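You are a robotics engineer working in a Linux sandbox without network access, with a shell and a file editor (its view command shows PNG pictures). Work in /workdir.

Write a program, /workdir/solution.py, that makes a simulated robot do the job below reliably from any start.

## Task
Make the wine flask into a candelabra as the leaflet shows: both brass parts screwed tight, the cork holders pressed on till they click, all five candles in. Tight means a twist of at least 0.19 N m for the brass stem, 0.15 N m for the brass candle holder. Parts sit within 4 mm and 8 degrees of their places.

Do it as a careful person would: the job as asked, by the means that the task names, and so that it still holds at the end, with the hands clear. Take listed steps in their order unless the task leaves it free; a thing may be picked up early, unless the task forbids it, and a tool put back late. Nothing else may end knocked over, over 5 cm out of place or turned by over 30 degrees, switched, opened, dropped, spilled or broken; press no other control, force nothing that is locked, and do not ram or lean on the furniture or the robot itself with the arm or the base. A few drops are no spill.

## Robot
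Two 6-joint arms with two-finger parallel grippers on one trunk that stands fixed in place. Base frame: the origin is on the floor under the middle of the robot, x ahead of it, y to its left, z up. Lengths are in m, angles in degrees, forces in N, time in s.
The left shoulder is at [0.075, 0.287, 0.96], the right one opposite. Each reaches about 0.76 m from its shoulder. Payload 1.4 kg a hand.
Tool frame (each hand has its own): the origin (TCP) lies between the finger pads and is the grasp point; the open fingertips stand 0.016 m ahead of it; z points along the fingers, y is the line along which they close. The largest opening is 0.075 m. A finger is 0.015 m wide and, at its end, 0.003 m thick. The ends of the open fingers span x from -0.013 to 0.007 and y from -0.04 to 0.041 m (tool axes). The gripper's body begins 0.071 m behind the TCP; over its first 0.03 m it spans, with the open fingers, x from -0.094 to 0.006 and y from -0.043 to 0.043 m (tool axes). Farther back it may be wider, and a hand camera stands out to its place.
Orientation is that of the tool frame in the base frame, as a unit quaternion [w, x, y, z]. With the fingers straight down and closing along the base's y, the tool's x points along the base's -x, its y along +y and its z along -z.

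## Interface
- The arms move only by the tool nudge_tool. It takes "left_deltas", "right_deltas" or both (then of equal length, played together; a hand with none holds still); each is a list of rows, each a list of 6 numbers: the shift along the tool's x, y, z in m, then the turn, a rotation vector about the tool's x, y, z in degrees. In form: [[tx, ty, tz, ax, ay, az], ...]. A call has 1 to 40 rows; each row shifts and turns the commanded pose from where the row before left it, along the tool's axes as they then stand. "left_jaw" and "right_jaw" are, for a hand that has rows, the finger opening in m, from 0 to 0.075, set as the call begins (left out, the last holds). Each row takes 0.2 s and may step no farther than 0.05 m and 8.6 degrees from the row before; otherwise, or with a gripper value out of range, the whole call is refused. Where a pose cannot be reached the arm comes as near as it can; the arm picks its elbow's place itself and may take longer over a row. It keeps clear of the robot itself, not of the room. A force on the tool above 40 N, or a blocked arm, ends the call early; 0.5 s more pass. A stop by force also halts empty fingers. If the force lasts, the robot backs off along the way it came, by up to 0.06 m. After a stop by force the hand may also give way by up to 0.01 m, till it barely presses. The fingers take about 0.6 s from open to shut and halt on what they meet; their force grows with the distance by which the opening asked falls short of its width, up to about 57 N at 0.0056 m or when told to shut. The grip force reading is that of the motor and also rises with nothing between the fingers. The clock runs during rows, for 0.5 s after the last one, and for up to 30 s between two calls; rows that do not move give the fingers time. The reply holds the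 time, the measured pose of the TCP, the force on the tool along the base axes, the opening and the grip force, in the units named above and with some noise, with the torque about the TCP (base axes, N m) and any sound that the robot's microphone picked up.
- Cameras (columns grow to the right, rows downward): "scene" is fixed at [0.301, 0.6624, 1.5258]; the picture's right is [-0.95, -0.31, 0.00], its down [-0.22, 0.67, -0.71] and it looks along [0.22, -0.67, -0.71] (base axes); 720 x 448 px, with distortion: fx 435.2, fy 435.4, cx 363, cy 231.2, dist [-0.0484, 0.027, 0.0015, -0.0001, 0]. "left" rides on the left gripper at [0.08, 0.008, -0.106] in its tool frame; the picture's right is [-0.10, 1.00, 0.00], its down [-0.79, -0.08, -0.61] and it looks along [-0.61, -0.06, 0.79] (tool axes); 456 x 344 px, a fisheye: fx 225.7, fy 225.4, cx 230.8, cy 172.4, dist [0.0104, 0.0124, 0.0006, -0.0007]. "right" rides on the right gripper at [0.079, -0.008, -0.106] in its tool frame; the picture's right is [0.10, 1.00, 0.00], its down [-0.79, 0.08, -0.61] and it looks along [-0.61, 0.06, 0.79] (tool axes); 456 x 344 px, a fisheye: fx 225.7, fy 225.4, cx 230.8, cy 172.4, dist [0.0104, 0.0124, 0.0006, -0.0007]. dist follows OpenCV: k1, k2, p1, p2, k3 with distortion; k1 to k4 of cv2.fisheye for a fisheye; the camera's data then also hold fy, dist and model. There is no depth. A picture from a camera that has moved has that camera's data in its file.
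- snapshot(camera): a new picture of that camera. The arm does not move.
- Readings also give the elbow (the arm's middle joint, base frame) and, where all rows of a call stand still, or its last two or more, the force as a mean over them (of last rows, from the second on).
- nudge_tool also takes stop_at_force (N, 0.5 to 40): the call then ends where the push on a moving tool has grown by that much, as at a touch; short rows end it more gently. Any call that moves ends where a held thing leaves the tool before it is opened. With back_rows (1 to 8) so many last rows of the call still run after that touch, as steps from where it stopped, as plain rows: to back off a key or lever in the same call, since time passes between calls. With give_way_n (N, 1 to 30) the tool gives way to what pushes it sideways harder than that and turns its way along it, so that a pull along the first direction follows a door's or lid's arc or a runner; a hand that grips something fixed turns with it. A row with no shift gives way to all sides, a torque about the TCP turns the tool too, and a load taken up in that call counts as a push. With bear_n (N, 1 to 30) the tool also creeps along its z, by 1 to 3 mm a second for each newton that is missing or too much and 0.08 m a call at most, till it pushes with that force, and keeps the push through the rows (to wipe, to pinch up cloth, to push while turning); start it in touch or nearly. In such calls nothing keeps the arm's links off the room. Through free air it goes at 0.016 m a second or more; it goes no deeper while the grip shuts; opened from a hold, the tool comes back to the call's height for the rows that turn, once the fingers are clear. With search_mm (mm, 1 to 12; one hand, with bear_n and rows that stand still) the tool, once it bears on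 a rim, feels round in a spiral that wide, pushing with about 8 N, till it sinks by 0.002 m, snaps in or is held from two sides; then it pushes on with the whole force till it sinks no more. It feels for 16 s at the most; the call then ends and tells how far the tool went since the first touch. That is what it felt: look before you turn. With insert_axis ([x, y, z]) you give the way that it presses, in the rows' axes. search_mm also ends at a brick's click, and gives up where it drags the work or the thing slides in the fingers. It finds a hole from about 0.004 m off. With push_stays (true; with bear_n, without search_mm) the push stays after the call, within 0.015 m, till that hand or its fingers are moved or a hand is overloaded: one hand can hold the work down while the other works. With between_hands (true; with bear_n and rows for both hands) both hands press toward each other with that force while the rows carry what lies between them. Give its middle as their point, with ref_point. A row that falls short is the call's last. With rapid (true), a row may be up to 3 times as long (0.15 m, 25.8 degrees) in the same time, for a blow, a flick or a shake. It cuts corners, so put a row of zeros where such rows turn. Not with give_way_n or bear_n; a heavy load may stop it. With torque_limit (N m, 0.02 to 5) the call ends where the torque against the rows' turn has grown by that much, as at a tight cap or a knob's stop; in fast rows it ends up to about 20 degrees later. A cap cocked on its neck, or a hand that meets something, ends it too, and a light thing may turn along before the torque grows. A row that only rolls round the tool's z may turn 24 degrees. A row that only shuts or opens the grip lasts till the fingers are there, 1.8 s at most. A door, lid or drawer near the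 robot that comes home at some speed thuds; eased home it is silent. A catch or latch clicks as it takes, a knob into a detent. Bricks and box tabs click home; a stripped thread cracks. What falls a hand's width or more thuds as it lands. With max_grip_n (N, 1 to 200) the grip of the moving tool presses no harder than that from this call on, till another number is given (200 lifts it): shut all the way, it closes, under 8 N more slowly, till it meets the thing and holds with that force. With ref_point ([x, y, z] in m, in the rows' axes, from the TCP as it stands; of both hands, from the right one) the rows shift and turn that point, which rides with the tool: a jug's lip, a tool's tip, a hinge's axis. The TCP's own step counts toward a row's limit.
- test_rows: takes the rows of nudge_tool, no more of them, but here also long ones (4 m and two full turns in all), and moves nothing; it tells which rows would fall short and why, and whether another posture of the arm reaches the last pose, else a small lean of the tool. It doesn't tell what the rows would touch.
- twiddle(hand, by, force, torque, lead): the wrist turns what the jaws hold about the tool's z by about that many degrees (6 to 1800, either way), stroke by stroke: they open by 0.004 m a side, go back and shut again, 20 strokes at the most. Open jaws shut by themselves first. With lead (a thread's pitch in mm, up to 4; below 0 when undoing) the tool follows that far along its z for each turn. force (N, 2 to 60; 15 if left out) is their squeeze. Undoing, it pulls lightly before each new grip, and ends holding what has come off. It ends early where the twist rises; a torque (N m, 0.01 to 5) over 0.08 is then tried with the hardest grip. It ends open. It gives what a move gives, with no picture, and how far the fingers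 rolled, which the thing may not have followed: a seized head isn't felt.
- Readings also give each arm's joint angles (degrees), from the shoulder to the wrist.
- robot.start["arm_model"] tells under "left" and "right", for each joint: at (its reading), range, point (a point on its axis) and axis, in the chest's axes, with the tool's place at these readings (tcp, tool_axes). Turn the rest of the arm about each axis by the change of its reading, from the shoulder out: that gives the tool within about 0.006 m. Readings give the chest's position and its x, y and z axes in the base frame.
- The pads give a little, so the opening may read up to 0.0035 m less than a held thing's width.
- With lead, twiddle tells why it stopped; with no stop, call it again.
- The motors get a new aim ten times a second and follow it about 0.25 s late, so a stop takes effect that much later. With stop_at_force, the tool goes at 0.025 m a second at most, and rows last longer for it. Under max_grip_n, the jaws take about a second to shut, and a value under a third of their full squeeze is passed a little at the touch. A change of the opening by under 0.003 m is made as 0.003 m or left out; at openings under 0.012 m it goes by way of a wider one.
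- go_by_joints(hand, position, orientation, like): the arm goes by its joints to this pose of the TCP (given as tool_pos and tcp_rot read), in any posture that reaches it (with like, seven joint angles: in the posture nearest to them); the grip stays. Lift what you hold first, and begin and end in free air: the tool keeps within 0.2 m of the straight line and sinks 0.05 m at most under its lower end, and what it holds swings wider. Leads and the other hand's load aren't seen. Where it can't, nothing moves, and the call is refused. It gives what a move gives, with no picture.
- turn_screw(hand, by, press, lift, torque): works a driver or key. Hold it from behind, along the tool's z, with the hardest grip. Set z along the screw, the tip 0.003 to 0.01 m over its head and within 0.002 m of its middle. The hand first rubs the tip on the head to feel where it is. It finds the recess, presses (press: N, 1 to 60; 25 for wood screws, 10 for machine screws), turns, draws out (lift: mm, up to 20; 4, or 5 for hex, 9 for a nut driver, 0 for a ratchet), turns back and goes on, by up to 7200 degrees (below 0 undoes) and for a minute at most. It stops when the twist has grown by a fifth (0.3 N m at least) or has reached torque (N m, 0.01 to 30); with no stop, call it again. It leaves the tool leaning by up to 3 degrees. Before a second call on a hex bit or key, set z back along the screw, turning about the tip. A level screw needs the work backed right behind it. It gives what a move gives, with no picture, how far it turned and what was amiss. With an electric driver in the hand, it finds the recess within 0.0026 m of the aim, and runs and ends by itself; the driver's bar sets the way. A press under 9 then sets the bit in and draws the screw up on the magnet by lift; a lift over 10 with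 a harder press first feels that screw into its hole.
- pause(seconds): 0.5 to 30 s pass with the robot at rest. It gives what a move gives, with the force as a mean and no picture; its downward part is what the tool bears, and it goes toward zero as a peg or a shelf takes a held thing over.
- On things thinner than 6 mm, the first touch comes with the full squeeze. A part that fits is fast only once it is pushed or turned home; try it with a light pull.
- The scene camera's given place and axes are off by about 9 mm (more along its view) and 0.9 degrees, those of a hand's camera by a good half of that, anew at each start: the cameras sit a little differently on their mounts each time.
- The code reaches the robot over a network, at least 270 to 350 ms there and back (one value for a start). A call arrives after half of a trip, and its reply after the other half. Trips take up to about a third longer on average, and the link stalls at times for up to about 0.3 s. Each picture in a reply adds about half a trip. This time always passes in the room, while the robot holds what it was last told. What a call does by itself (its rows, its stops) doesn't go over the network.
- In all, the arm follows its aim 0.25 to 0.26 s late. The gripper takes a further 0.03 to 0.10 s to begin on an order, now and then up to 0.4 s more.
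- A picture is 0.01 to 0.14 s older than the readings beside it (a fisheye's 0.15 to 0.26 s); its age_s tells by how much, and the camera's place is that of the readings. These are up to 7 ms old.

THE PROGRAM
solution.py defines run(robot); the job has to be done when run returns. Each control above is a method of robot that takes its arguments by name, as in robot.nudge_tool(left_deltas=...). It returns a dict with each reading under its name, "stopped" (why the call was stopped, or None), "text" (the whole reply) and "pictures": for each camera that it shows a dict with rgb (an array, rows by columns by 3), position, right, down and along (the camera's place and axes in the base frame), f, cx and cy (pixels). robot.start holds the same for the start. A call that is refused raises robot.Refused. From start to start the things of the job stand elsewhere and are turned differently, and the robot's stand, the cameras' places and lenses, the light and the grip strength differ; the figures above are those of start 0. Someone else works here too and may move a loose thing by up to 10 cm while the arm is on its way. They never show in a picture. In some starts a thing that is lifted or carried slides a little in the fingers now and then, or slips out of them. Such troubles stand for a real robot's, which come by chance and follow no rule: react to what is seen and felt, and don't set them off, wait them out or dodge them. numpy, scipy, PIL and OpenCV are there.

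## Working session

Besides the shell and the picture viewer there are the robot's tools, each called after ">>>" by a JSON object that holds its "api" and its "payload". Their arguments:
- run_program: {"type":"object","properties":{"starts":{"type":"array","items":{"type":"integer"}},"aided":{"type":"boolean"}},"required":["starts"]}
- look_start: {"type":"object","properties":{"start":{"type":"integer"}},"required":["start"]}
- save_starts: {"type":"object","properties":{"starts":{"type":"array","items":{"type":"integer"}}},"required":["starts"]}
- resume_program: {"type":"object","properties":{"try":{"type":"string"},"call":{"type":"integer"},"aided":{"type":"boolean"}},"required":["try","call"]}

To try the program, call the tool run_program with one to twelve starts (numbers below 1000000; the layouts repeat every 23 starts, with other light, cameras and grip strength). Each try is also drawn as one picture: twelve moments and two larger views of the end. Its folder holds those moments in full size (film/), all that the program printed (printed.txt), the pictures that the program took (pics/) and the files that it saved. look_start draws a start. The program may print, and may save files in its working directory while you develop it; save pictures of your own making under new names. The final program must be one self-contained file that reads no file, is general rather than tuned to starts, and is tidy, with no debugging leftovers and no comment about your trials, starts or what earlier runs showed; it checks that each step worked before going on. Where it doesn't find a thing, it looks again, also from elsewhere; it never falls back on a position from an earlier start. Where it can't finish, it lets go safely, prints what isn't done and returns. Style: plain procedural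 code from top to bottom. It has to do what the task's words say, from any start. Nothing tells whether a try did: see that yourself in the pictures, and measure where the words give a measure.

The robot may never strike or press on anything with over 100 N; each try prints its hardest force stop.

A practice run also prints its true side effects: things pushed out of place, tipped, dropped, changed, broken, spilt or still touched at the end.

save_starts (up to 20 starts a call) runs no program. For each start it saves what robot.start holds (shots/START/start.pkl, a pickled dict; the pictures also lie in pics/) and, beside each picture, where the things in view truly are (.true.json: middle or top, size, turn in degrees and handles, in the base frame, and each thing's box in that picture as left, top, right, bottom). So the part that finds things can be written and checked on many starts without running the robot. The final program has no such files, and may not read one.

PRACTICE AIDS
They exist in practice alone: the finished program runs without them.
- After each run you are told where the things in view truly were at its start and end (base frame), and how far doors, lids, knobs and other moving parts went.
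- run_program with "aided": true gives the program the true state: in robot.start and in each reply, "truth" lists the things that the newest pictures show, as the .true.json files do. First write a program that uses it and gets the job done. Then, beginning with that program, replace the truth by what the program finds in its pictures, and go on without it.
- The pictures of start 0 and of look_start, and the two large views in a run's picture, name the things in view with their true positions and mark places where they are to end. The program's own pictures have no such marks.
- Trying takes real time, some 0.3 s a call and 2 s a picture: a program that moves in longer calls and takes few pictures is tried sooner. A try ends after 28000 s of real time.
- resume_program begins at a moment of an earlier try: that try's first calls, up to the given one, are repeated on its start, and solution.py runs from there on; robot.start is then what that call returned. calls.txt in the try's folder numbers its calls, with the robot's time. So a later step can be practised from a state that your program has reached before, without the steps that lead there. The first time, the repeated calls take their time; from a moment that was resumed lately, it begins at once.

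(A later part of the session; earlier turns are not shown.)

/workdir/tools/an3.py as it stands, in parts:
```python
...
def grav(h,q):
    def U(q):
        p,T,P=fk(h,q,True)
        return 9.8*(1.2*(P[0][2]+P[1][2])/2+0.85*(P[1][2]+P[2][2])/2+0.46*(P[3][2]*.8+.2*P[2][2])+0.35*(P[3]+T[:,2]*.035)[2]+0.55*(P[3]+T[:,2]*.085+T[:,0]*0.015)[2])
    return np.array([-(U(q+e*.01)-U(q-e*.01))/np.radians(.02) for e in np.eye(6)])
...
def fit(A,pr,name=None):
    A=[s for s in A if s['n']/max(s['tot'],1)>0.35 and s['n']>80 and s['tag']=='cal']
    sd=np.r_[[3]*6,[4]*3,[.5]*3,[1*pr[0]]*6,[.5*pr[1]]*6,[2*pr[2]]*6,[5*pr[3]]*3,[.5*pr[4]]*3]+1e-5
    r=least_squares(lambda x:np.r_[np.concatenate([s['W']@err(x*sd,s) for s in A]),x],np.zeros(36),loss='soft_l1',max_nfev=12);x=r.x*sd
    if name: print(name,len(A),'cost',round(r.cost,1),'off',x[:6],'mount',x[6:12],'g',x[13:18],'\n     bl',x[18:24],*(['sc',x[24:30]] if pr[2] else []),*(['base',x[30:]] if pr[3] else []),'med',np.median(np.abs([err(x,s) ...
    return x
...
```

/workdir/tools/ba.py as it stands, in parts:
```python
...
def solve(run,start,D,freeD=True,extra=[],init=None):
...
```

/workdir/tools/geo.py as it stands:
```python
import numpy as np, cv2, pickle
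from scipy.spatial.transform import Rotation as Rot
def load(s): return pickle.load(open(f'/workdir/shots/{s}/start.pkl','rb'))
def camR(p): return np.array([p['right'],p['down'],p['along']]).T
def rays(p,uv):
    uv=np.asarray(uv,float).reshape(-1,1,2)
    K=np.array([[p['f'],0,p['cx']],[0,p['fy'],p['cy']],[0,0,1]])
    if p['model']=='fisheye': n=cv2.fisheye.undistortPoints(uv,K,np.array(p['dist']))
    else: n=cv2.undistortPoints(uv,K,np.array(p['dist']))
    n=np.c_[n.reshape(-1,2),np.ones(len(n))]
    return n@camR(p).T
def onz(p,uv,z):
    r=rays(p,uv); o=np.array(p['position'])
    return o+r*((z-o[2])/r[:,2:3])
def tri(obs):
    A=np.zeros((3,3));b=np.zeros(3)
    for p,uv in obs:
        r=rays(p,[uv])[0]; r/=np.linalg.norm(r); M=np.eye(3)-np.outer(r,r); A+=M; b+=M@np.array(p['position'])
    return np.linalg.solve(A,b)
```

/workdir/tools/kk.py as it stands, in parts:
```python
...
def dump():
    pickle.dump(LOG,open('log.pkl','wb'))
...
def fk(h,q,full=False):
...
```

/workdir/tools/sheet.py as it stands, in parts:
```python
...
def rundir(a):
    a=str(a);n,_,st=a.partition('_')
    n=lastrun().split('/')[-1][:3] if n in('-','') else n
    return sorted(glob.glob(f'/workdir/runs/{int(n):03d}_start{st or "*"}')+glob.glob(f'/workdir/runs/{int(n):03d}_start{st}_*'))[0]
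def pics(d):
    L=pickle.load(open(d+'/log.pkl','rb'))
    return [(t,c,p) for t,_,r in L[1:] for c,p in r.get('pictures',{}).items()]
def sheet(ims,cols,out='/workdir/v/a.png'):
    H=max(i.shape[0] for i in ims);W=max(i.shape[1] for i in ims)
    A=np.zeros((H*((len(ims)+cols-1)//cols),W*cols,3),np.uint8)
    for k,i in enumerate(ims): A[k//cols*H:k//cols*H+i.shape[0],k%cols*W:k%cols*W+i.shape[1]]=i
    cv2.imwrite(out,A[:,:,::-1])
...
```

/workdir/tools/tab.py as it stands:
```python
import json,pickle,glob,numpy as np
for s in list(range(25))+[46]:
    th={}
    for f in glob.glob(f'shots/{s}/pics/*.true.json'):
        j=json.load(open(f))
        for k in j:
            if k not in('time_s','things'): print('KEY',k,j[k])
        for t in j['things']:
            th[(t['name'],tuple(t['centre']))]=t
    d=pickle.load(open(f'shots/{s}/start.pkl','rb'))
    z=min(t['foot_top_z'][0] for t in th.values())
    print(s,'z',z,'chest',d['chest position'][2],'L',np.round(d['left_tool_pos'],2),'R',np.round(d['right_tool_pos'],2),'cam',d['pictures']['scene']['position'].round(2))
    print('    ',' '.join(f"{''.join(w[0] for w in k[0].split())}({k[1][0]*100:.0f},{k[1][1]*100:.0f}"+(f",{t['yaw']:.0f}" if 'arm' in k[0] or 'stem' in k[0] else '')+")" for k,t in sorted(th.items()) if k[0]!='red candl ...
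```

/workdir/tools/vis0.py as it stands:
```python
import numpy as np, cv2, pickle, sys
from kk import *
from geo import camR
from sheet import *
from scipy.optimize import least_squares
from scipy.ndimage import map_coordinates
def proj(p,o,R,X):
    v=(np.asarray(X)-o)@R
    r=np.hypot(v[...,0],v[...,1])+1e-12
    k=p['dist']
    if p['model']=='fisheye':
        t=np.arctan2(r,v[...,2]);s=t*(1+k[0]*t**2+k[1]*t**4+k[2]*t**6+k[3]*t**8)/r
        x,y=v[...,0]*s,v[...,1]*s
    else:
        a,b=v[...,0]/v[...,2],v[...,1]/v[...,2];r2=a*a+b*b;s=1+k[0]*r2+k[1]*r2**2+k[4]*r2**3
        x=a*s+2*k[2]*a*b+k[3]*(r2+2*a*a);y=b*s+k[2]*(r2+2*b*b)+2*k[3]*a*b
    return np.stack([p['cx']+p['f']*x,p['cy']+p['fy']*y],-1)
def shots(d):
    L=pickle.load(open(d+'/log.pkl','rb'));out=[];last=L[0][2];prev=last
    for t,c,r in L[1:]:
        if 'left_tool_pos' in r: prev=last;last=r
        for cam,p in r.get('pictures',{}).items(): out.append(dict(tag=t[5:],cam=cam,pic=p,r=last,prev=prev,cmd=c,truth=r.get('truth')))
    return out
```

```bash
mkdir -p /workdir/src && cd /workdir && cat > src/a_kin.py <<'E'
"""Makes the wine flask into a candelabra. Lengths are in mm, angles in degrees, in the base frame."""
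import cv2
import numpy as np
from scipy.spatial.transform import Rotation

# ---------------------------------------------------------------- geometry and kinematics

HANDS = ('left', 'right')
SIDE = {'left': -1.0, 'right': 1.0}
OTHER = {'left': 'right', 'right': 'left'}
SHOULDER = {hand: np.array([60.0, -300 * SIDE[hand], 960.0]) for hand in HANDS}
LIMITS = np.array([[-148, 173], [-88, 118], [2, 175], [-88, 88], [2, 178], [-118, 118.0]])
WRIST_TO_TCP = np.array([44.0, 0.0, 166.3])
UP = np.array([0.0, 0.0, 1.0])
TABLE = 740.0


def norm(v):
    return np.linalg.norm(v, axis=-1)


def unit(v):
    return v / (norm(v)[..., None] + 1e-12)


def wrap(angle, period=360):
    return (angle + period / 2) % period - period / 2


def heading(v):
    return np.degrees(np.arctan2(v[1], v[0]))


def level(angle):
    """The level unit vector with this heading."""
    return spin(2, angle)[..., 0]


def turn(vector):
    return cv2.Rodrigues(np.radians(np.asarray(vector, float)))[0]


def turn_vector(matrix):
    return np.degrees(Rotation.from_matrix(matrix).as_rotvec())


def turn_onto(a, b):
    """The shortest turn that takes direction a to direction b."""
    axis = np.cross(a, b)
    return turn(unit(axis) * np.degrees(np.arctan2(norm(axis), a @ b)))


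def spin(axis, angle):
    """Turns about a coordinate axis, for one angle or an array of them."""
    a = np.radians(angle)
    i, j = (axis + 1) % 3, (axis + 2) % 3
    R = np.zeros(np.shape(a) + (3, 3))
    R[..., axis, axis] = 1
    R[..., i, i] = R[..., j, j] = np.cos(a)
    R[..., j, i] = np.sin(a)
    R[..., i, j] = -R[..., j, i]
    return R


def attitude(yaw, pitch, roll=0):
    """Tool axes: at pitch 0 the fingers point down, at 90 they point level toward yaw."""
    return spin(2, yaw) @ spin(1, 180 - pitch) @ spin(2, roll)


def chain(hand, q):
    """Shoulder, elbow, forearm end, wrist and TCP, and the tool's axes, at joint angles q."""
    s = SIDE[hand]
    R = spin(2, s * q[..., 0])
    points = [SHOULDER[hand] + R @ [20.0, 0, 0]]
    for angle, link in ((q[..., 1], [0, 0, 264.0]), (q[..., 2] - 90, [245.0, 0, 60]), (q[..., 3], [74.0, 0, 0])):
        R = R @ spin(1, angle)
        points.append(points[-1] + R @ link)
    R = R @ spin(2, s * (90 - q[..., 4])) @ spin(0, s * q[..., 5]) @ spin(1, 90)
    return points + [points[-1] + R @ WRIST_TO_TCP], R


def forward(hand, q):
    points, R = chain(hand, q)
    return points[-1], R


def inverse(hand, p, R):
    """Joint angles for a tool pose, and how far they are from a limit (below 0: out of reach)."""
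    s = SIDE[hand]
    wrist = p - R @ WRIST_TO_TCP - SHOULDER[hand]
    swing = heading(wrist)
    A = spin(2, -swing) @ R
    aside = np.degrees(np.arcsin(np.clip(A[1, 2], -1, 1)))
    dip = np.degrees(np.arctan2(-A[2, 2], A[0, 2]))
    roll = heading((spin(2, -aside) @ spin(1, -dip) @ A)[1:, 1])
    u, v = np.array([norm(wrist[:2]) - 20, wrist[2]]) - 74 * level(-dip)[:2]
    upper, lower = 264.0, np.hypot(245, 60)
    c = (u * u + v * v - upper ** 2 - lower ** 2) / (2 * upper * lower)
    bend = np.degrees(np.arccos(np.clip(c, -1, 1)))
    shoulder = heading([v, u]) - heading(lower * level(bend) + [upper, 0, 0])
    elbow = bend + heading([245, 60])
    q = np.array([s * swing, shoulder, elbow, dip - shoulder - elbow + 90, 90 - s * aside, s * roll])
    return q, min((q - LIMITS[:, 0]).min(), (LIMITS[:, 1] - q).min(), bend - 15 - 100 * max(c - 1, 0))


def jacobian(hand, q, point=(0, 0, 0)):
    """How a point of the tool moves for each degree of each joint."""
    p, R = forward(hand, q + np.r_[np.zeros((1, 6)), 0.01 * np.eye(6)])
    p = p + R @ np.asarray(point, float)
    return (p[1:] - p[0]).T / 0.01


def gravity(hand, q):
    """About the torque (N m) that the arm's weight puts on each joint."""
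    (shoulder, elbow, fore, wrist, _), R = chain(hand, q + np.r_[np.zeros((1, 6)), 0.01 * np.eye(6)])
    mass_height = (0.6 * shoulder + 1.02 * elbow + 0.52 * fore + 1.27 * wrist + R @ [8.0, 0, 59])[:, 2]
    return -9.8e-3 * (mass_height[1:] - mass_height[0]) / np.radians(0.01)


E
cat > src/b_motion.py <<'E'
# ---------------------------------------------------------------- the arms

FRICTION = np.array([0.42, 1.45, 1.0, 1.0, 0.7, 0.9])      # how far a moving joint trails its command
BACKLASH = np.array([0.19, 0.05, 0.05, 0.07, 0.15, 0.1])   # how far its reading is ahead of it then
STIFFNESS = np.radians([80, 80, 80, 10, 10, 10])           # N m for each degree of lag
OPEN = 75.0
ARM = {}
JOB = {}


def begin_arms(robot):
    JOB['robot'] = robot
    for hand in HANDS:
        ARM[hand] = dict(errors=np.zeros(21), friction=FRICTION.copy(), load=0.0, held=None)
    take_readings(robot.start)
    for arm in ARM.values():
        arm['command'] = arm['read'].copy()


def take_readings(reply):
    for hand, arm in ARM.items():
        q = np.delete(np.array(reply[hand + '_joint angles'], float), 2)
        J = jacobian(hand, q)
        miss = np.array(reply[hand + '_tool_pos']) * 1000 - forward(hand, q)[0]
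        arm['read'] = q + J.T @ np.linalg.solve(J @ J.T + 8 * np.eye(3), miss)
        arm['opening'] = reply[hand + '_opening'] * 1000
        arm['grip'] = reply[hand + '_gripper_force']


def lag(hand):
    return ARM[hand]['command'] - ARM[hand]['read']


def slack(trailing):
    return BACKLASH * np.tanh(1.6 * trailing / FRICTION)


def joints(hand):
    """The joint readings without the gears' backlash."""
    return ARM[hand]['read'] - slack(lag(hand))


def true_pose(hand, q, errors, torque):
    """Where the tool is, given the arm's errors: joint offsets, sag under weight and a shift of its base."""
    p, R = forward(hand, q + errors[..., :6] + errors[..., 6:12] * torque)
    return p + errors[..., 12:15], R


def tool(hand):
    q = joints(hand)
    return true_pose(hand, q, ARM[hand]['errors'], gravity(hand, q))


def aim(hand, p, R):
    """The joint readings that put the tool truly at this pose, and their margin."""
    errors = ARM[hand]['errors']
    q, margin = inverse(hand, p - errors[12:15], R)
    q = q - errors[:6] - errors[6:12] * gravity(hand, q)
    return q, min(margin, (q - LIMITS[:, 0]).min(), (LIMITS[:, 1] - q).min())


def bearing(hand, q):
    """The lag that bears the hand's load."""
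    return ARM[hand]['load'] * np.degrees(jacobian(hand, q)[2]) / 1000 / STIFFNESS


def play(hand, commands, still=1, jaw=None, pace=1.0, **options):
    """Sends joint commands as rows of nudge_tool, and returns the text of the replies."""
    arm = ARM[hand]
    path = [arm['command']]
    for q in commands:
        q = np.clip(q, LIMITS[:, 0] + 0.2, LIMITS[:, 1] - 0.2)
        p, R = forward(hand, np.linspace(path[-1], q, 9))
        rows = 8 * max(norm(np.diff(p, axis=0)).max() / 45, norm(turn_vector(R[:-1].mT @ R[1:])).max() / 8)
        path += list(np.linspace(path[-1], q, int(rows / pace) + 2)[1:])
    path += [path[-1]] * still
    p, R = forward(hand, np.array(path))
    rows = np.c_[np.einsum('nij,ni->nj', R[:-1], np.diff(p, axis=0)) / 1000, turn_vector(R[:-1].mT @ R[1:])]
    if jaw is not None:
        options[hand + '_jaw'] = float(np.clip(jaw, 0, OPEN)) / 1000
    text = ''
    for first in range(0, len(rows), 40):
        reply = JOB['robot'].nudge_tool(**{hand + '_deltas': rows[first:first + 40].round(9).tolist()}, **options)
        take_readings(reply)
        text += reply['text']
        arm['command'] = path[min(first + 40, len(rows))]
        if reply['stopped'] or 'short' in reply['text']:
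            arm['command'] = arm['read'].copy()
            raise RuntimeError('the %s arm was stopped: %s' % (hand, reply['stopped'] or reply['text']))
    return text


def grip(hand, opening, force=200, still=2):
    return play(hand, [], still=still, jaw=opening, max_grip_n=force)


def follow(hand, path, **options):
    """Leads the joints slowly along a path, each command ahead of it by the joint's friction."""
    arm = ARM[hand]
    last = joints(hand)
    trailing = lag(hand) - bearing(hand, last)
    run = np.zeros(6)
    commands = []
    for q in path:
        moving = abs(q - last) > 0.04
        way = np.sign(q - last) * moving
        trailing = np.where(moving, way * arm['friction'], trailing)
        run = np.where(way * run < 0, 0, run) + (q - last) * moving
        for place in ([q] if commands else [last, q]):
            commands.append(place + trailing + slack(trailing) + bearing(hand, place))
        last = np.where(moving, q, last)
    text = play(hand, commands, **options)
    seen = np.clip((lag(hand) - bearing(hand, last)) * np.sign(run), 0.4 * FRICTION, 1.7 * FRICTION)
    arm['friction'] += 0.7 * (seen - arm['friction']) * (abs(run) > 0.5)
    return text


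def glide(hand, p, R, step=8.0, **options):
    """Moves the tool along a straight line, slower toward its end."""
    p0, R0 = tool(hand)
    swing = turn_vector(R @ R0.T)
    count = int(1.4 * max(norm(p - p0), 4 * norm(swing)) / step) + 2
    shares = 1 - np.linspace(1, 0, count + 1)[1:] ** 1.5
    return follow(hand, [aim(hand, p0 + s * (p - p0), turn(s * swing) @ R0)[0] for s in shares], **options)


def creep(hand, q, tolerance, tries=5):
    """Brings each joint to within its tolerance of q; joints that are there are eased into their friction."""
    arm = ARM[hand]
    for _ in range(tries):
        now, borne = joints(hand), bearing(hand, q)
        miss, trailing = q - now, lag(hand) - borne
        moving = abs(miss) > tolerance
        if not moving.any():
            return True
        lead = np.sign(miss) * np.clip(np.sign(miss) * trailing, 0.85 * arm['friction'], 2.5 * FRICTION)
        lead = np.where(moving, lead, np.clip(trailing, -0.4 * FRICTION, 0.4 * FRICTION))
        play(hand, [now + borne + lead + slack(lead) + s * miss * moving for s in (0, 0.5, 0.85, 1)])
    return (abs(q - joints(hand)) <= tolerance).all()


def trim(hand, point, target, tolerance=0.3, rise=1.0):
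    """Brings a point of the tool to the target with the smooth wrist joints; the shoulder sets the height."""
    for _ in range(6):
        p, R = tool(hand)
        miss = target - p - R @ point
        if norm(miss[:2]) < tolerance and abs(miss[2]) < rise:
            return True
        q = joints(hand)
        J = jacobian(hand, q, point)
        used, rows = ([3, 4], 2) if abs(miss[2]) < rise else ([1, 3, 4], 3)
        q[used] += np.clip(np.linalg.solve(J[:rows, used], miss[:rows]), -3, 3)
        creep(hand, q, 0.4 * tolerance / norm(J.T), tries=1)
    return False


E
cat > src/z_dev.py <<'E'


# ================================================================ development harness
import pickle as _pickle, time as _time, traceback as _tb, types as _types
np.set_printoptions(precision=2, suppress=True, linewidth=200)
_LOG = []
_OUT = []
_DEV = dict(tag='', calls=0, truth={})


def tag(t):
    _DEV['tag'] = t


def say(*a):
    _OUT.append('[%d|%d] ' % (_DEV['calls'], _DEV.get('pics', 0)) + ' '.join(('%.2f' % x if isinstance(x, float) else str(x)) for x in a))


def keep():
    job = {k: v for k, v in JOB.items() if k != 'robot'}
    _DEV.setdefault('kept', {})[_DEV['calls']] = _pickle.dumps((ARM, job))


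def restore(folder, call):
    arm, job = _pickle.loads(_pickle.load(open('/workdir/runs/%s/kept.pkl' % folder, 'rb'))[call])
    ARM.update(arm)
    JOB.update(job)
    _DEV['calls'] = call


_run = run


def run(robot):
    proxy = _types.SimpleNamespace(start=robot.start, Refused=robot.Refused)
    _LOG.append(('start', {}, robot.start))

    def wrapped(name):
        def call(**k):
            r = getattr(robot, name)(**k)
            _DEV['calls'] += 1
            if name == 'snapshot':
                _DEV['pics'] = _DEV.get('pics', 0) + 1
            if r.get('truth'):
                _DEV['truth'] = r['truth']
            state = {h: {key: np.copy(a[key]) for key in ('command', 'read', 'errors', 'opening')} for h, a in ARM.items()}
            _LOG.append((name[:4] + ' ' + _DEV['tag'], dict(args=k, arm=state, call=_DEV['calls']), r))
            extra = [x for x in r.get('text', '').split('\n') if not x.startswith(('t:', 'left_', 'right_', 'chest', 'left joints', 'right joints'))]
            if extra and name != 'snapshot':
                say('TEXT', extra)
            return r
        return call
    for name in ('nudge_tool', 'snapshot', 'pause', 'test_rows', 'twiddle', 'go_by_joints'):
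        setattr(proxy, name, wrapped(name))
    t0 = _time.time()
    try:
        _run(proxy)
    except Exception:
        say(_tb.format_exc())
        print('EXC', _tb.format_exc()[-300:])
    finally:
        say('real', _time.time() - t0, 'cpu', _time.process_time())
        _pickle.dump(_LOG, open('log.pkl', 'wb'))
        _pickle.dump(_DEV.get('kept', {}), open('kept.pkl', 'wb'))
        open('say.txt', 'w').write('\n'.join(_OUT) + '\n')
E
cd tools; python3 - <<'E'
import re
s=open('an3.py').read().replace('max_nfev=12','max_nfev=40');open('an3.py','w').write(s)
E
ls -la ../v; df -h /workdir | tail -1; timeout 500 python3 an3.py 7_0 2>&1 | cut -c1-230
```

```text
total 124564
drwxr-xr-x  2 agent agent     4096 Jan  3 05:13 .
drwxr-xr-x 10 agent agent     4096 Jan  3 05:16 ..
-rw-r--r--  1 agent agent  3615655 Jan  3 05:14 a.png
-rw-r--r--  1 agent agent  1727218 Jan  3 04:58 b.png
-rw-r--r--  1 agent agent 23717171 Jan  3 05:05 ba5.pkl
-rw-r--r--  1 agent agent 49221455 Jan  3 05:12 ba7_23.pkl
-rw-r--r--  1 agent agent 49256378 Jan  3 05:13 ba7_46.pkl
/dev/vda        252G  1.9G   80G   3% /
9 105723 39362.0 0.216
9 105751 41633.0 0.208
9 105622 42061.0 0.202
{'dish_r': 22.22, 'dish_h': 9.39, 'dish_f': 1.87, 'dish_hole': 3.55, 'pan_ri': 27.66, 'pan_hub': 9.1, 'pan_hh': 10.68, 'pan_hole': 3.15, 'bead_e': 10.57, 'bead_c': 5.81}
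left [  79.33    7.80 -106.95  -28.44  -31.42   91.72] [ 0.14  0.17  0.14  0.06  0.05  0.05]
g+bl 20 cost 187.1 off [-0.48 -3.38  3.58 -1.40 -1.68  0.59] mount [-1.72  0.59  2.10 -0.24 -0.15 -0.04] g [ 0.18 -0.41  0.72  0.94 -0.09] 
     bl [-0.18 -0.12 -0.11 -0.10 -0.17 -0.14] med [ 0.71  1.01  0.75  0.11  0.17  0.08]
+base 20 cost 98.8 off [-0.82 -0.40  0.38 -1.03 -1.76  0.29] mount [-3.28  0.54 -0.73 -0.22 -0.06 -0.03] g [ 0.05 -0.22  0.58  0.12 -0.19] 
     bl [-0.19 -0.09 -0.06 -0.08 -0.12 -0.16] base [-8.72  1.13 -0.93  0.00 -0.00  0.00] med [ 0.23  0.30  0.50  0.07  0.06  0.08]
all 20 cost 29.5 off [-0.94  0.23 -1.04 -1.04 -2.19  0.38] mount [-3.42  0.79 -0.55 -0.18 -0.01 -0.04] g [ 0.07  0.03  0.39  0.50 -0.00] 
     bl [-0.18 -0.08 -0.06 -0.05 -0.10 -0.09] sc [ 0.26  0.42  0.98  0.62  0.05 -0.04] base [-10.05   1.54   0.19   0.24  -0.74   0.03] med [ 0.22  0.22  0.28  0.03  0.03  0.03]
right [  80.66   -9.01 -105.60  -30.51  -27.75   81.04] [ 0.13  0.17  0.14  0.07  0.06  0.04]
g+bl 22 cost 255.1 off [ 1.72 -2.49  4.88 -3.18  1.69 -4.03] mount [ 3.29 -4.00 -6.05  0.32 -0.22  0.02] g [ 0.15 -0.65  0.82  0.57 -0.42] 
     bl [-0.11 -0.05 -0.06 -0.09 -0.03  0.04] med [ 0.86  1.31  0.95  0.23  0.12  0.08]
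+base 22 cost 146.9 off [ 0.04  0.10  0.55 -3.04  1.38 -5.61] mount [ 1.98 -4.20 -6.40 -0.02 -0.20  0.02] g [ 0.06 -0.25  1.13  0.04 -0.72] 
     bl [-0.14 -0.06 -0.04 -0.03 -0.06 -0.00] base [-15.88   3.99   0.71  -0.00  -0.00  -0.00] med [ 0.55  0.64  0.37  0.16  0.07  0.07]
all 22 cost 61.8 off [ 0.33  0.28  0.75 -2.87  0.90 -4.96] mount [ 2.07 -4.52 -6.23 -0.05  0.09  0.03] g [ 0.07 -0.21  0.43  0.77  0.29] 
     bl [-0.17 -0.04 -0.01 -0.02 -0.08 -0.05] sc [ 0.22  0.31  0.87  0.41  0.47  0.02] base [-12.22   1.58   1.17  -0.28  -1.01   0.01] med [ 0.30  0.42  0.34  0.07  0.05  0.05]
```

```bash
cd /workdir && python3 - <<'E'
s=open('src/b_motion.py').read()
s=s.replace("errors=np.zeros(21)","errors=np.zeros(29)")
a=s.index("def true_pose");b=s.index("def bearing")
s=s[:a]+'''def joint_errors(hand, q, errors):
    """Offset, sag under weight and scale error of each joint."""
    return errors[..., :6] + errors[..., 6:12] * gravity(hand, q) + errors[..., 12:18] * (q - MIDDLE) / 100


def true_pose(hand, q, errors):
    """Where the tool is, given the errors of the joints and the shift and lean of the arm's base."""
    p, R = forward(hand, q + joint_errors(hand, q, errors))
    lean = spin(0, errors[..., 21]) @ spin(1, errors[..., 22])
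    return SHOULDER[hand] + errors[..., 18:21] + np.matvec(lean, p - SHOULDER[hand]), lean @ R


def tool(hand):
    return true_pose(hand, joints(hand), ARM[hand]['errors'])


def aim(hand, p, R):
    """The joint readings that put the tool truly at this pose, and their margin."""
    errors = ARM[hand]['errors']
    lean = spin(0, errors[21]) @ spin(1, errors[22])
    q, margin = inverse(hand, SHOULDER[hand] + (p - SHOULDER[hand] - errors[18:21]) @ lean, lean.T @ R)
    q = q - joint_errors(hand, q - errors[:6], errors)
    return q, min(margin, (q - LIMITS[:, 0]).min(), (LIMITS[:, 1] - q).min())


'''+s[b:]
s=s.replace("OPEN = 75.0","MIDDLE = np.array([0, 20, 90, 40, 90, 0])\nOPEN = 75.0")
open('src/b_motion.py','w').write(s)
E
cat > exp/t0.py <<'E'
CAL0={'left':[-0.94,0.23,-1.04,-1.04,-2.19,0.38, 0,.07,.03,.39,.5,0, .26,.42,.98,.62,.05,-.04, -10.05,1.54,.19,.24,-.74, -3.42,.79,-.55,-.18,0,-.04],
 'right':[.33,.28,.75,-2.87,.9,-4.96, 0,.07,-.21,.43,.77,.29, .22,.31,.87,.41,.47,.02, -12.22,1.58,1.17,-.28,-1.01, 2.07,-4.52,-6.23,-.05,.09,.03]}
def setup(robot,folder=None,call=None):
    begin_arms(robot)
    for h in HANDS: ARM[h]['errors']=np.array(CAL0[h])
    if folder: restore(folder,call)
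def A(*a): return np.array(a,float)
def go(h,p,R,**k):
    q,m=aim(h,np.array(p,float),R); assert m>1,(h,p,q,m)
    play(h,[q+bearing(h,q)+0.5*np.sign(q-joints(h))*FRICTION],**k)
def st(h,t=''):
    p,R=tool(h);z=R[:,2]
    say(t,h[0],p.round(1),'pitch %.1f'%np.degrees(np.arccos(-z[2])),'yaw %.1f'%(heading(R[:,1])-90),'ytilt %.1f'%np.degrees(R[2,1]),'lag',lag(h).round(1),'op',ARM[h]['opening'],ARM[h]['grip'])
def snap(c,t='',*names):
    tag(t);r=JOB['robot'].snapshot(camera=c)
    for n in names: 
        for x in tr(n): say('   T',n,np.array(x['centre'])*1e3,x['yaw'],x['tilt'],x['foot_top_z'])
    return r
def tr(n):
    T=_DEV['truth'];T=T['things'] if isinstance(T,dict) else T
    return [x for x in T if n in x['name']]
def watch(h,target,yaw,dist=200,pitch=70,dz=10):
    R=attitude(yaw,pitch);c=np.array(target,float)-dist*level(yaw)+dz*UP
    go(h,c-R@A(80,0,-106),R,still=3)
E
cat > exp/t1.py <<'E'
def run(robot):
    setup(robot)
    # side views of the left hand
    go('left',[330,40,1000],attitude(0,30));go('right',[300,-300,1040],attitude(60,60));watch('right',[290,40,1040],80,dist=260,dz=0)
    snap('right','side');st('left');st('right')
    grip('left',0);snap('right','side shut')
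    go('left',[330,-10,1040],attitude(0,30),still=4);snap('right','side shut2');snap('left','shut');grip('left',26);snap('left','26')
    go('left',[330,-10,1040],attitude(-70,30),still=4);snap('right','front');grip('left',75);snap('right','front')
    go('right',[300,-300,1040],attitude(60,60))
    go('left',[400,150,960],attitude(-55,45))
    h='right';R=attitude(16,25);c=A(569,-152,905)
    go(h,c-70*level(16)+60*UP,R);glide(h,c-30*level(16),R);glide(h,c,R,step=4);st(h);trim(h,A(0,0,0),c);st(h);snap(h,'neck');snap('left')
    grip(h,0);st(h);keep()
    for load in (6,10,13,16,19,22):
        ARM[h]['load']=load;q=aim(h,c+15*UP,R)[0];play(h,[q+bearing(h,q)],pace=.2,still=3);st(h,load)
        if tool(h)[0][2]>c[2]+12: break
    snap('left','lifted');snap(h)
    q=aim(h,c+15*UP-70*level(10),R)[0];play(h,[q+bearing(h,q)],pace=.1,still=3);st(h,'moved');snap('left','lifted')
    q=aim(h,c+15*UP+[0,65,0],R)[0];play(h,[q+bearing(h,q)],pace=.1,still=3);st(h,'moved');snap('left','lifted')
    for f in (.8,.5,0):
        ARM[h]['load']=load*f;q=aim(h,c+[0,65,0],R)[0];play(h,[q+bearing(h,q)],pace=.1,still=3);st(h,f)
    grip(h,75);snap('left');go(h,c-90*level(16)+[0,65,60],R);snap(h)
E
cat > b.sh <<'E'
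#!/bin/bash
# experiment build
cd /workdir; cat src/a_kin.py src/b_motion.py exp/t0.py "$@" src/z_dev.py > solution.py; python3 -c "import solution"
E
chmod +x b.sh; ./b.sh exp/t1.py; python3 - <<'E'
import sys;sys.path+=['/workdir','/workdir/tools']
from solution import *
import kk
rng=np.random.default_rng(0)
for h in HANDS:
    q=MIDDLE+rng.uniform(-30,30,6);p,R=forward(h,q);p2,R2=kk.fk(h,q);print(abs(p-p2*1e3).max(),abs(R-R2).max(),inverse(h,p,R)[0]-q,gravity(h,q))
    import an3;print(an3.grav(h,q))
    ARM[h]=dict(errors=np.array(CAL0[h]))
print(aim('right',A(569,-152,920),attitude(16,25)),aim('right',A(569,-87,920),attitude(16,25)),aim('left',A(330,-10,1040),attitude(0,30)),aim('left',A(330,-10,1040),attitude(-70,30)))
E
```

```text
2.2737367544323206e-13 2.220446049250313e-16 [ 0.  0. -0.  0.  0.  0.] [-0.      5.8715  5.0873  1.4676  0.0279 -0.0364]
[-0.00  5.86  5.08  1.47  0.03 -0.04]
0.0 2.220446049250313e-16 [ 0.00  0.00  0.00 -0.00  0.00 -0.00] [-0.00  7.74  3.70 -0.38 -0.22  0.01]
[-0.00  7.73  3.69 -0.38 -0.22  0.01]
(array([ 15.18,  52.42,  43.87,  61.73,  88.41,   4.77]), np.float64(14.420835723948322)) (array([ 21.89,  67.54,  14.64,  75.95,  91.16,  10.92]), np.float64(-17.265154744872056)) (array([  53.31,   22.79,   64.76,   74.51,  114.95,   48.37]), np.float64(13.48774238112415)) (array([ 45.86,  16.79,  74.14,  62.73,  79.37, -22.01]), np.float64(25.26595235070328))
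```

```bash
cd /workdir && sed -i 's/\[0,65,0\]/[-25,58,0]/g; s/\[0,65,60\]/[-25,58,60]/' exp/t1.py && sed -i 's/\[-25,58,0\]/[10,-62,0]/g; s/\[-25,58,60\]/[10,-62,60]/; s/70\*level(10)/70*level(30)/' exp/t1.py && ./b.sh exp/t1.py
```

```text
(no output)
```

>>> {"api": "run_program", "payload": {"starts": [0], "aided": true}}

```text
start 0: the program ran to its end; ended at 85 s after 46 calls; force stops 0; side effects: none; picture: runs/008_start0/film.png
truly, at the start (base frame, m): copper drip pan middle [0.374, -0.107, 0.745], turned -138.0 degrees; wooden bead middle [0.416, 0.035, 0.752], turned 34.0 degrees; dark arm middle [0.676, 0.232, 0.753], turned 75.0 degrees; pale arm middle [0.478, 0.315, 0.753], turned -13.0 degrees; tin drip dish middle [0.434, 0.115, 0.744], turned -112.0 degrees; red candle middle [0.588, -0.328, 0.787], turned -126.0 degrees; tin drip dish middle [0.565, 0.098, 0.744], turned -101.0 degrees; red candle middle [0.567, -0.357, 0.787], turned -126.0 degrees; tin drip dish middle [0.507, -0.015, 0.744], turned 17.0 degrees; red candle middle [0.545, -0.386, 0.787], turned -126.0 degrees; tin drip dish middle [0.522, 0.201, 0.744], turned 104.0 degrees; red candle middle [0.524, -0.415, 0.787], turned -126.0 degrees; tin drip dish middle [0.46, -0.09, 0.744], turned 11.0 degrees; white candle middle [0.503, -0.444, 0.787], turned -126.0 degrees; brass stem middle [0.401, -0.23, 0.758], turned -12.0 degrees; brass candle holder middle [0.571, 0.027, 0.754], turned -132.0 degrees
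truly, at the end (base frame, m): copper drip pan middle [0.374, -0.107, 0.745], turned -138.0 degrees; wooden bead middle [0.416, 0.035, 0.752], turned 34.0 degrees; dark arm middle [0.676, 0.232, 0.753], turned 75.0 degrees; pale arm middle [0.478, 0.315, 0.753], turned -13.0 degrees; tin drip dish middle [0.434, 0.115, 0.744], turned -112.0 degrees; red candle middle [0.588, -0.328, 0.787], turned -126.0 degrees; tin drip dish middle [0.565, 0.098, 0.744], turned -101.0 degrees; red candle middle [0.567, -0.357, 0.787], turned -126.0 degrees; tin drip dish middle [0.507, -0.015, 0.744], turned 17.0 degrees; red candle middle [0.545, -0.386, 0.787], turned -126.0 degrees; tin drip dish middle [0.522, 0.201, 0.744], turned 104.0 degrees; red candle middle [0.524, -0.415, 0.787], turned -126.0 degrees; tin drip dish middle [0.46, -0.09, 0.744], turned 11.0 degrees; white candle middle [0.503, -0.444, 0.787], turned -126.0 degrees; brass stem middle [0.401, -0.23, 0.758], turned -12.0 degrees; brass candle holder middle [0.571, 0.027, 0.754], turned -132.0 degrees
```

```bash
cd /workdir && cat runs/008_start0/say.txt; python3 tools/sheet.py 8 all 1 4
```

```text
[4|1]  l [330.5  41.6 996.6] pitch 29.1 yaw -0.3 ytilt 0.3 lag [ 0.5 -1.1  0.5 -0.6  0.9  1. ] op 75.00 0.00
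[4|1]  r [ 264.4  -91.1 1081.8] pitch 70.3 yaw 80.3 ytilt -0.0 lag [ 0.2 -0.3  0.7 -1.   0.7  0.4] op 75.00 0.20
[20|7]  r [ 569.4 -152.9  905.7] pitch 25.3 yaw 16.1 ytilt -0.3 lag [ 0.4  2.1 -2.2  1.5 -0.9 -0.4] op 75.00 0.10
[24|7]  r [ 569.  -152.3  905.8] pitch 25.4 yaw 16.2 ytilt -0.2 lag [ 0.1  0.6 -0.5  1.2  0.8 -0.3] op 75.00 0.00
[27|9]  r [ 568.6 -150.3  907.1] pitch 25.5 yaw 16.3 ytilt -0.2 lag [ 0.   0.7 -0.4  1.1  0.8 -0.4] op 34.40 56.90
[28|9] 6 r [ 569.1 -150.8  908.7] pitch 24.9 yaw 16.2 ytilt -0.1 lag [-0.1 -2.  -4.1  0.8 -0.3  0.2] op 34.30 56.90
[29|9] 10 r [ 567.8 -151.1  909.5] pitch 24.7 yaw 16.1 ytilt 0.0 lag [-0.1 -3.3 -5.  -0.5 -0.3  0.1] op 34.30 56.90
[30|9] 13 r [ 567.8 -151.3  909.8] pitch 24.6 yaw 16.1 ytilt 0.1 lag [-0.  -4.4 -5.4 -1.5 -0.4  0.2] op 34.30 57.00
[31|9] 16 r [ 563.7 -152.3  912. ] pitch 23.6 yaw 16.1 ytilt 0.1 lag [-0.1 -5.7 -4.9 -4.3 -0.5  0.2] op 34.30 56.60
[32|9] 19 r [ 563.6 -152.3  912.4] pitch 23.7 yaw 16.0 ytilt 0.2 lag [-0.  -6.6 -6.  -4.9 -0.5  0.1] op 34.30 56.80
[33|9] 22 r [ 564.9 -151.2  914.7] pitch 24.1 yaw 16.1 ytilt 0.1 lag [-0.1 -7.7 -6.2 -5.8 -0.8  0.2] op 34.30 57.20
[36|11] moved r [ 511.5 -180.7  921.1] pitch 25.0 yaw 15.9 ytilt 0.4 lag [-0.4 -7.9 -2.8 -6.9 -0.8 -0.4] op 34.30 57.00
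[38|12] moved r [ 574.4 -209.2  952.3] pitch 27.9 yaw 15.6 ytilt 0.1 lag [-0.3 -3.4 -6.2 -6.  -1.2 -0.6] op 34.30 56.90
[40|13] 0.80 r [ 572.7 -209.7  932.7] pitch 26.3 yaw 15.9 ytilt 0.1 lag [-0.3 -3.2 -3.4 -7.  -0.9 -0.4] op 34.30 57.30
[41|13] 0.50 r [ 568.  -211.   908.5] pitch 23.3 yaw 16.1 ytilt 0.2 lag [-0.4 -2.9 -3.  -5.1 -0.7 -0.2] op 34.30 56.90
[42|13] 0 r [ 566.8 -211.5  907.4] pitch 22.9 yaw 16.1 ytilt 0.1 lag [-0.4  0.9 -0.7 -2.3 -0.2 -0.3] op 34.30 56.60
[46|15] real 46.52 cpu 0.42
15
```

View /workdir/v/a.png

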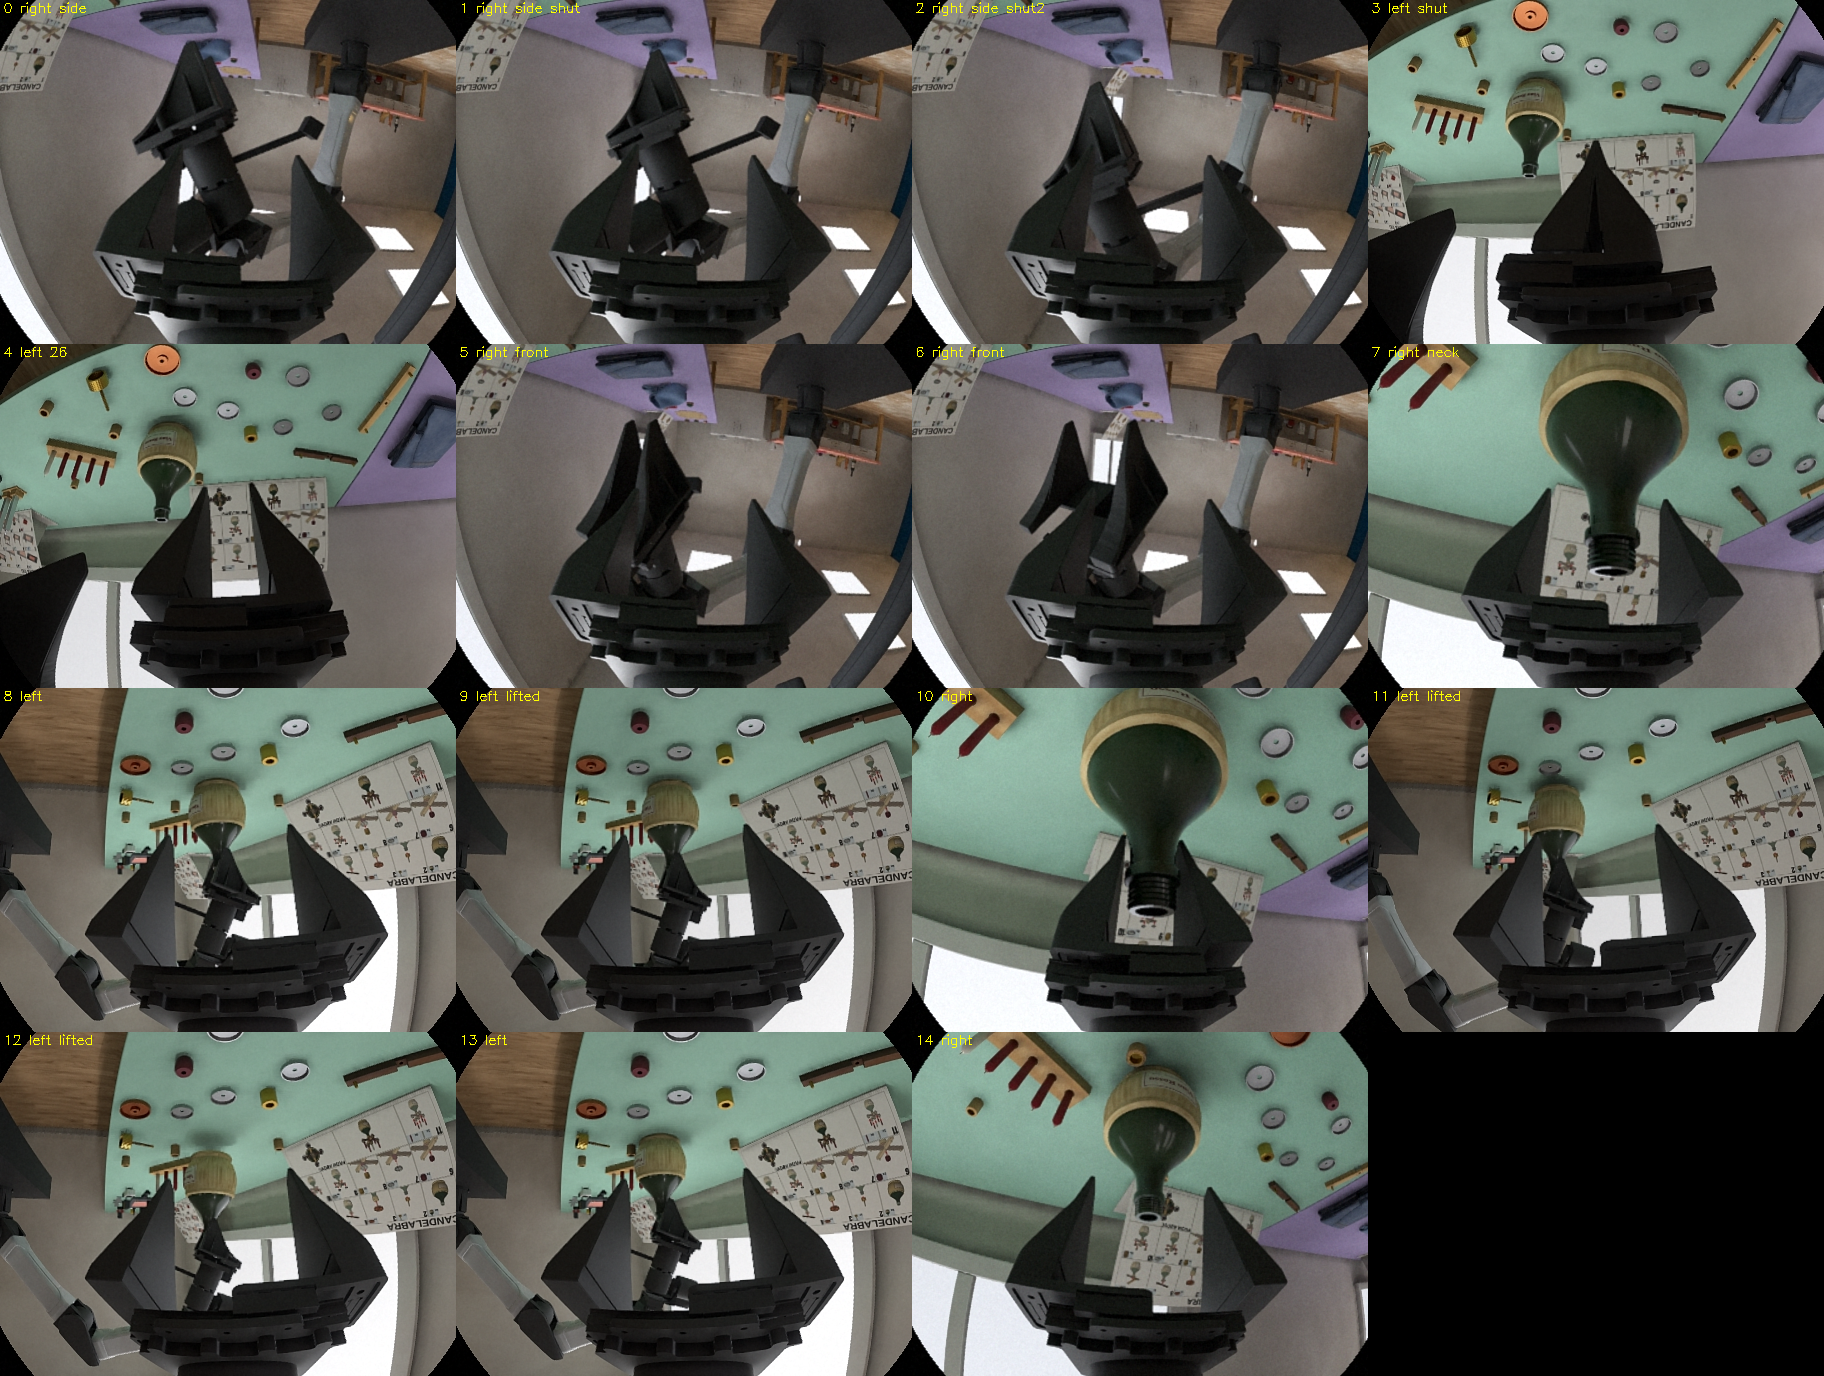

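```bash
cd /workdir && cat > tools/dv.py <<'E'
import sys,pickle,glob,numpy as np,cv2
sys.path.insert(0,'/workdir/tools')
from sheet import sheet,rundir
exec(''.join(open('/workdir/'+f).read() for f in('src/a_kin.py','src/b_motion.py','exp/t0.py')))
from vis0 import proj
from geo import camR
def pictures(run):
    return [(t,c,cam,p) for t,c,r in pickle.load(open(rundir(run)+'/log.pkl','rb'))[1:] for cam,p in r.get('pictures',{}).items()]
MNT={'left':[79.33,7.80,-106.95,-28.44,-31.42,91.72],'right':[80.66,-9.01,-105.60,-30.51,-27.75,81.04]}
def tl(c,h):
    a=c['arm'][h];return true_pose(h,a['read']-slack(a['command']-a['read']),a['errors'])
def cm(c,h):
    p,R=tl(c,h);e=c['arm'][h]['errors'];return p+R@(MNT[h][:3]+e[23:26]),R@turn(e[26:])@turn(MNT[h][3:])
def grid(im,x0,y0,sc,st):
    im=im.copy()
    for x in range(int(np.ceil(x0/st))*st,int(x0+im.shape[1]/sc),st): im[::4,int((x-x0)*sc)]=(255,255,0);cv2.putText(im,str(x),(int((x-x0)*sc),10),0,.35,(0,255,255))
    for y in range(int(np.ceil(y0/st))*st,int(y0+im.shape[0]/sc),st): im[int((y-y0)*sc),::4]=(255,255,0);cv2.putText(im,str(y),(0,int((y-y0)*sc)),0,.35,(0,255,255))
    return im
E
cat > /tmp/a.py <<'E'
from dv import *
P=pictures(8);ims=[]
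for k,(x0,x1,z0,z1,sc,stp) in((1,(-130,110,-260,40,2.5,20)),(2,(-60,30,-50,30,8,10))):
    t,c,cam,pic=P[k];p,R=tl(c,'left');o,C=cm(c,'right')
    z,x=np.mgrid[z0:z1:1/sc,x0:x1:1/sc];X=p+x[...,None]*R[:,0]+z[...,None]*R[:,2]
    u=proj(pic,o,C,X).astype(np.float32);im=cv2.remap(pic['rgb'],u[...,0],u[...,1],cv2.INTER_CUBIC);ims.append(grid((255*(im/255)**.6).astype(np.uint8),x0,z0,sc,stp))
sheet(ims,2)
E
PYTHONPATH=tools python3 /tmp/a.py; python3 tools/tab.py | grep -o "bs([^)]*)" | tr '\n' ' '
```

```text
bs(40,-23,-12) bs(30,6,109) bs(46,34,83) bs(34,-23,70) bs(55,-20,54) bs(22,24,-105) bs(40,-10,52) bs(43,4,114) bs(40,-2,-48) bs(45,22,-33) bs(61,-17,151) bs(34,-18,144) bs(39,10,21) bs(34,-2,26) bs(64,1,25) bs(64,-11,45) bs(64,-16,-121) bs(29,-13,106) bs(42,6,-166) bs(43,-17,153) bs(26,1,-172) bs(32,35,-139) bs(33,22,170) bs(40,-23,-12) bs(30,6,109) bs(40,-23,-12) Traceback (most recent call last):
  File "/tmp/a.py", line 1, in <module>
    from dv import *
  File "/workdir/tools/dv.py", line 1, in <module>
    import sys,pickle,glob,numpy as np,cv2
ModuleNotFoundError: No module named 'cv2'
```

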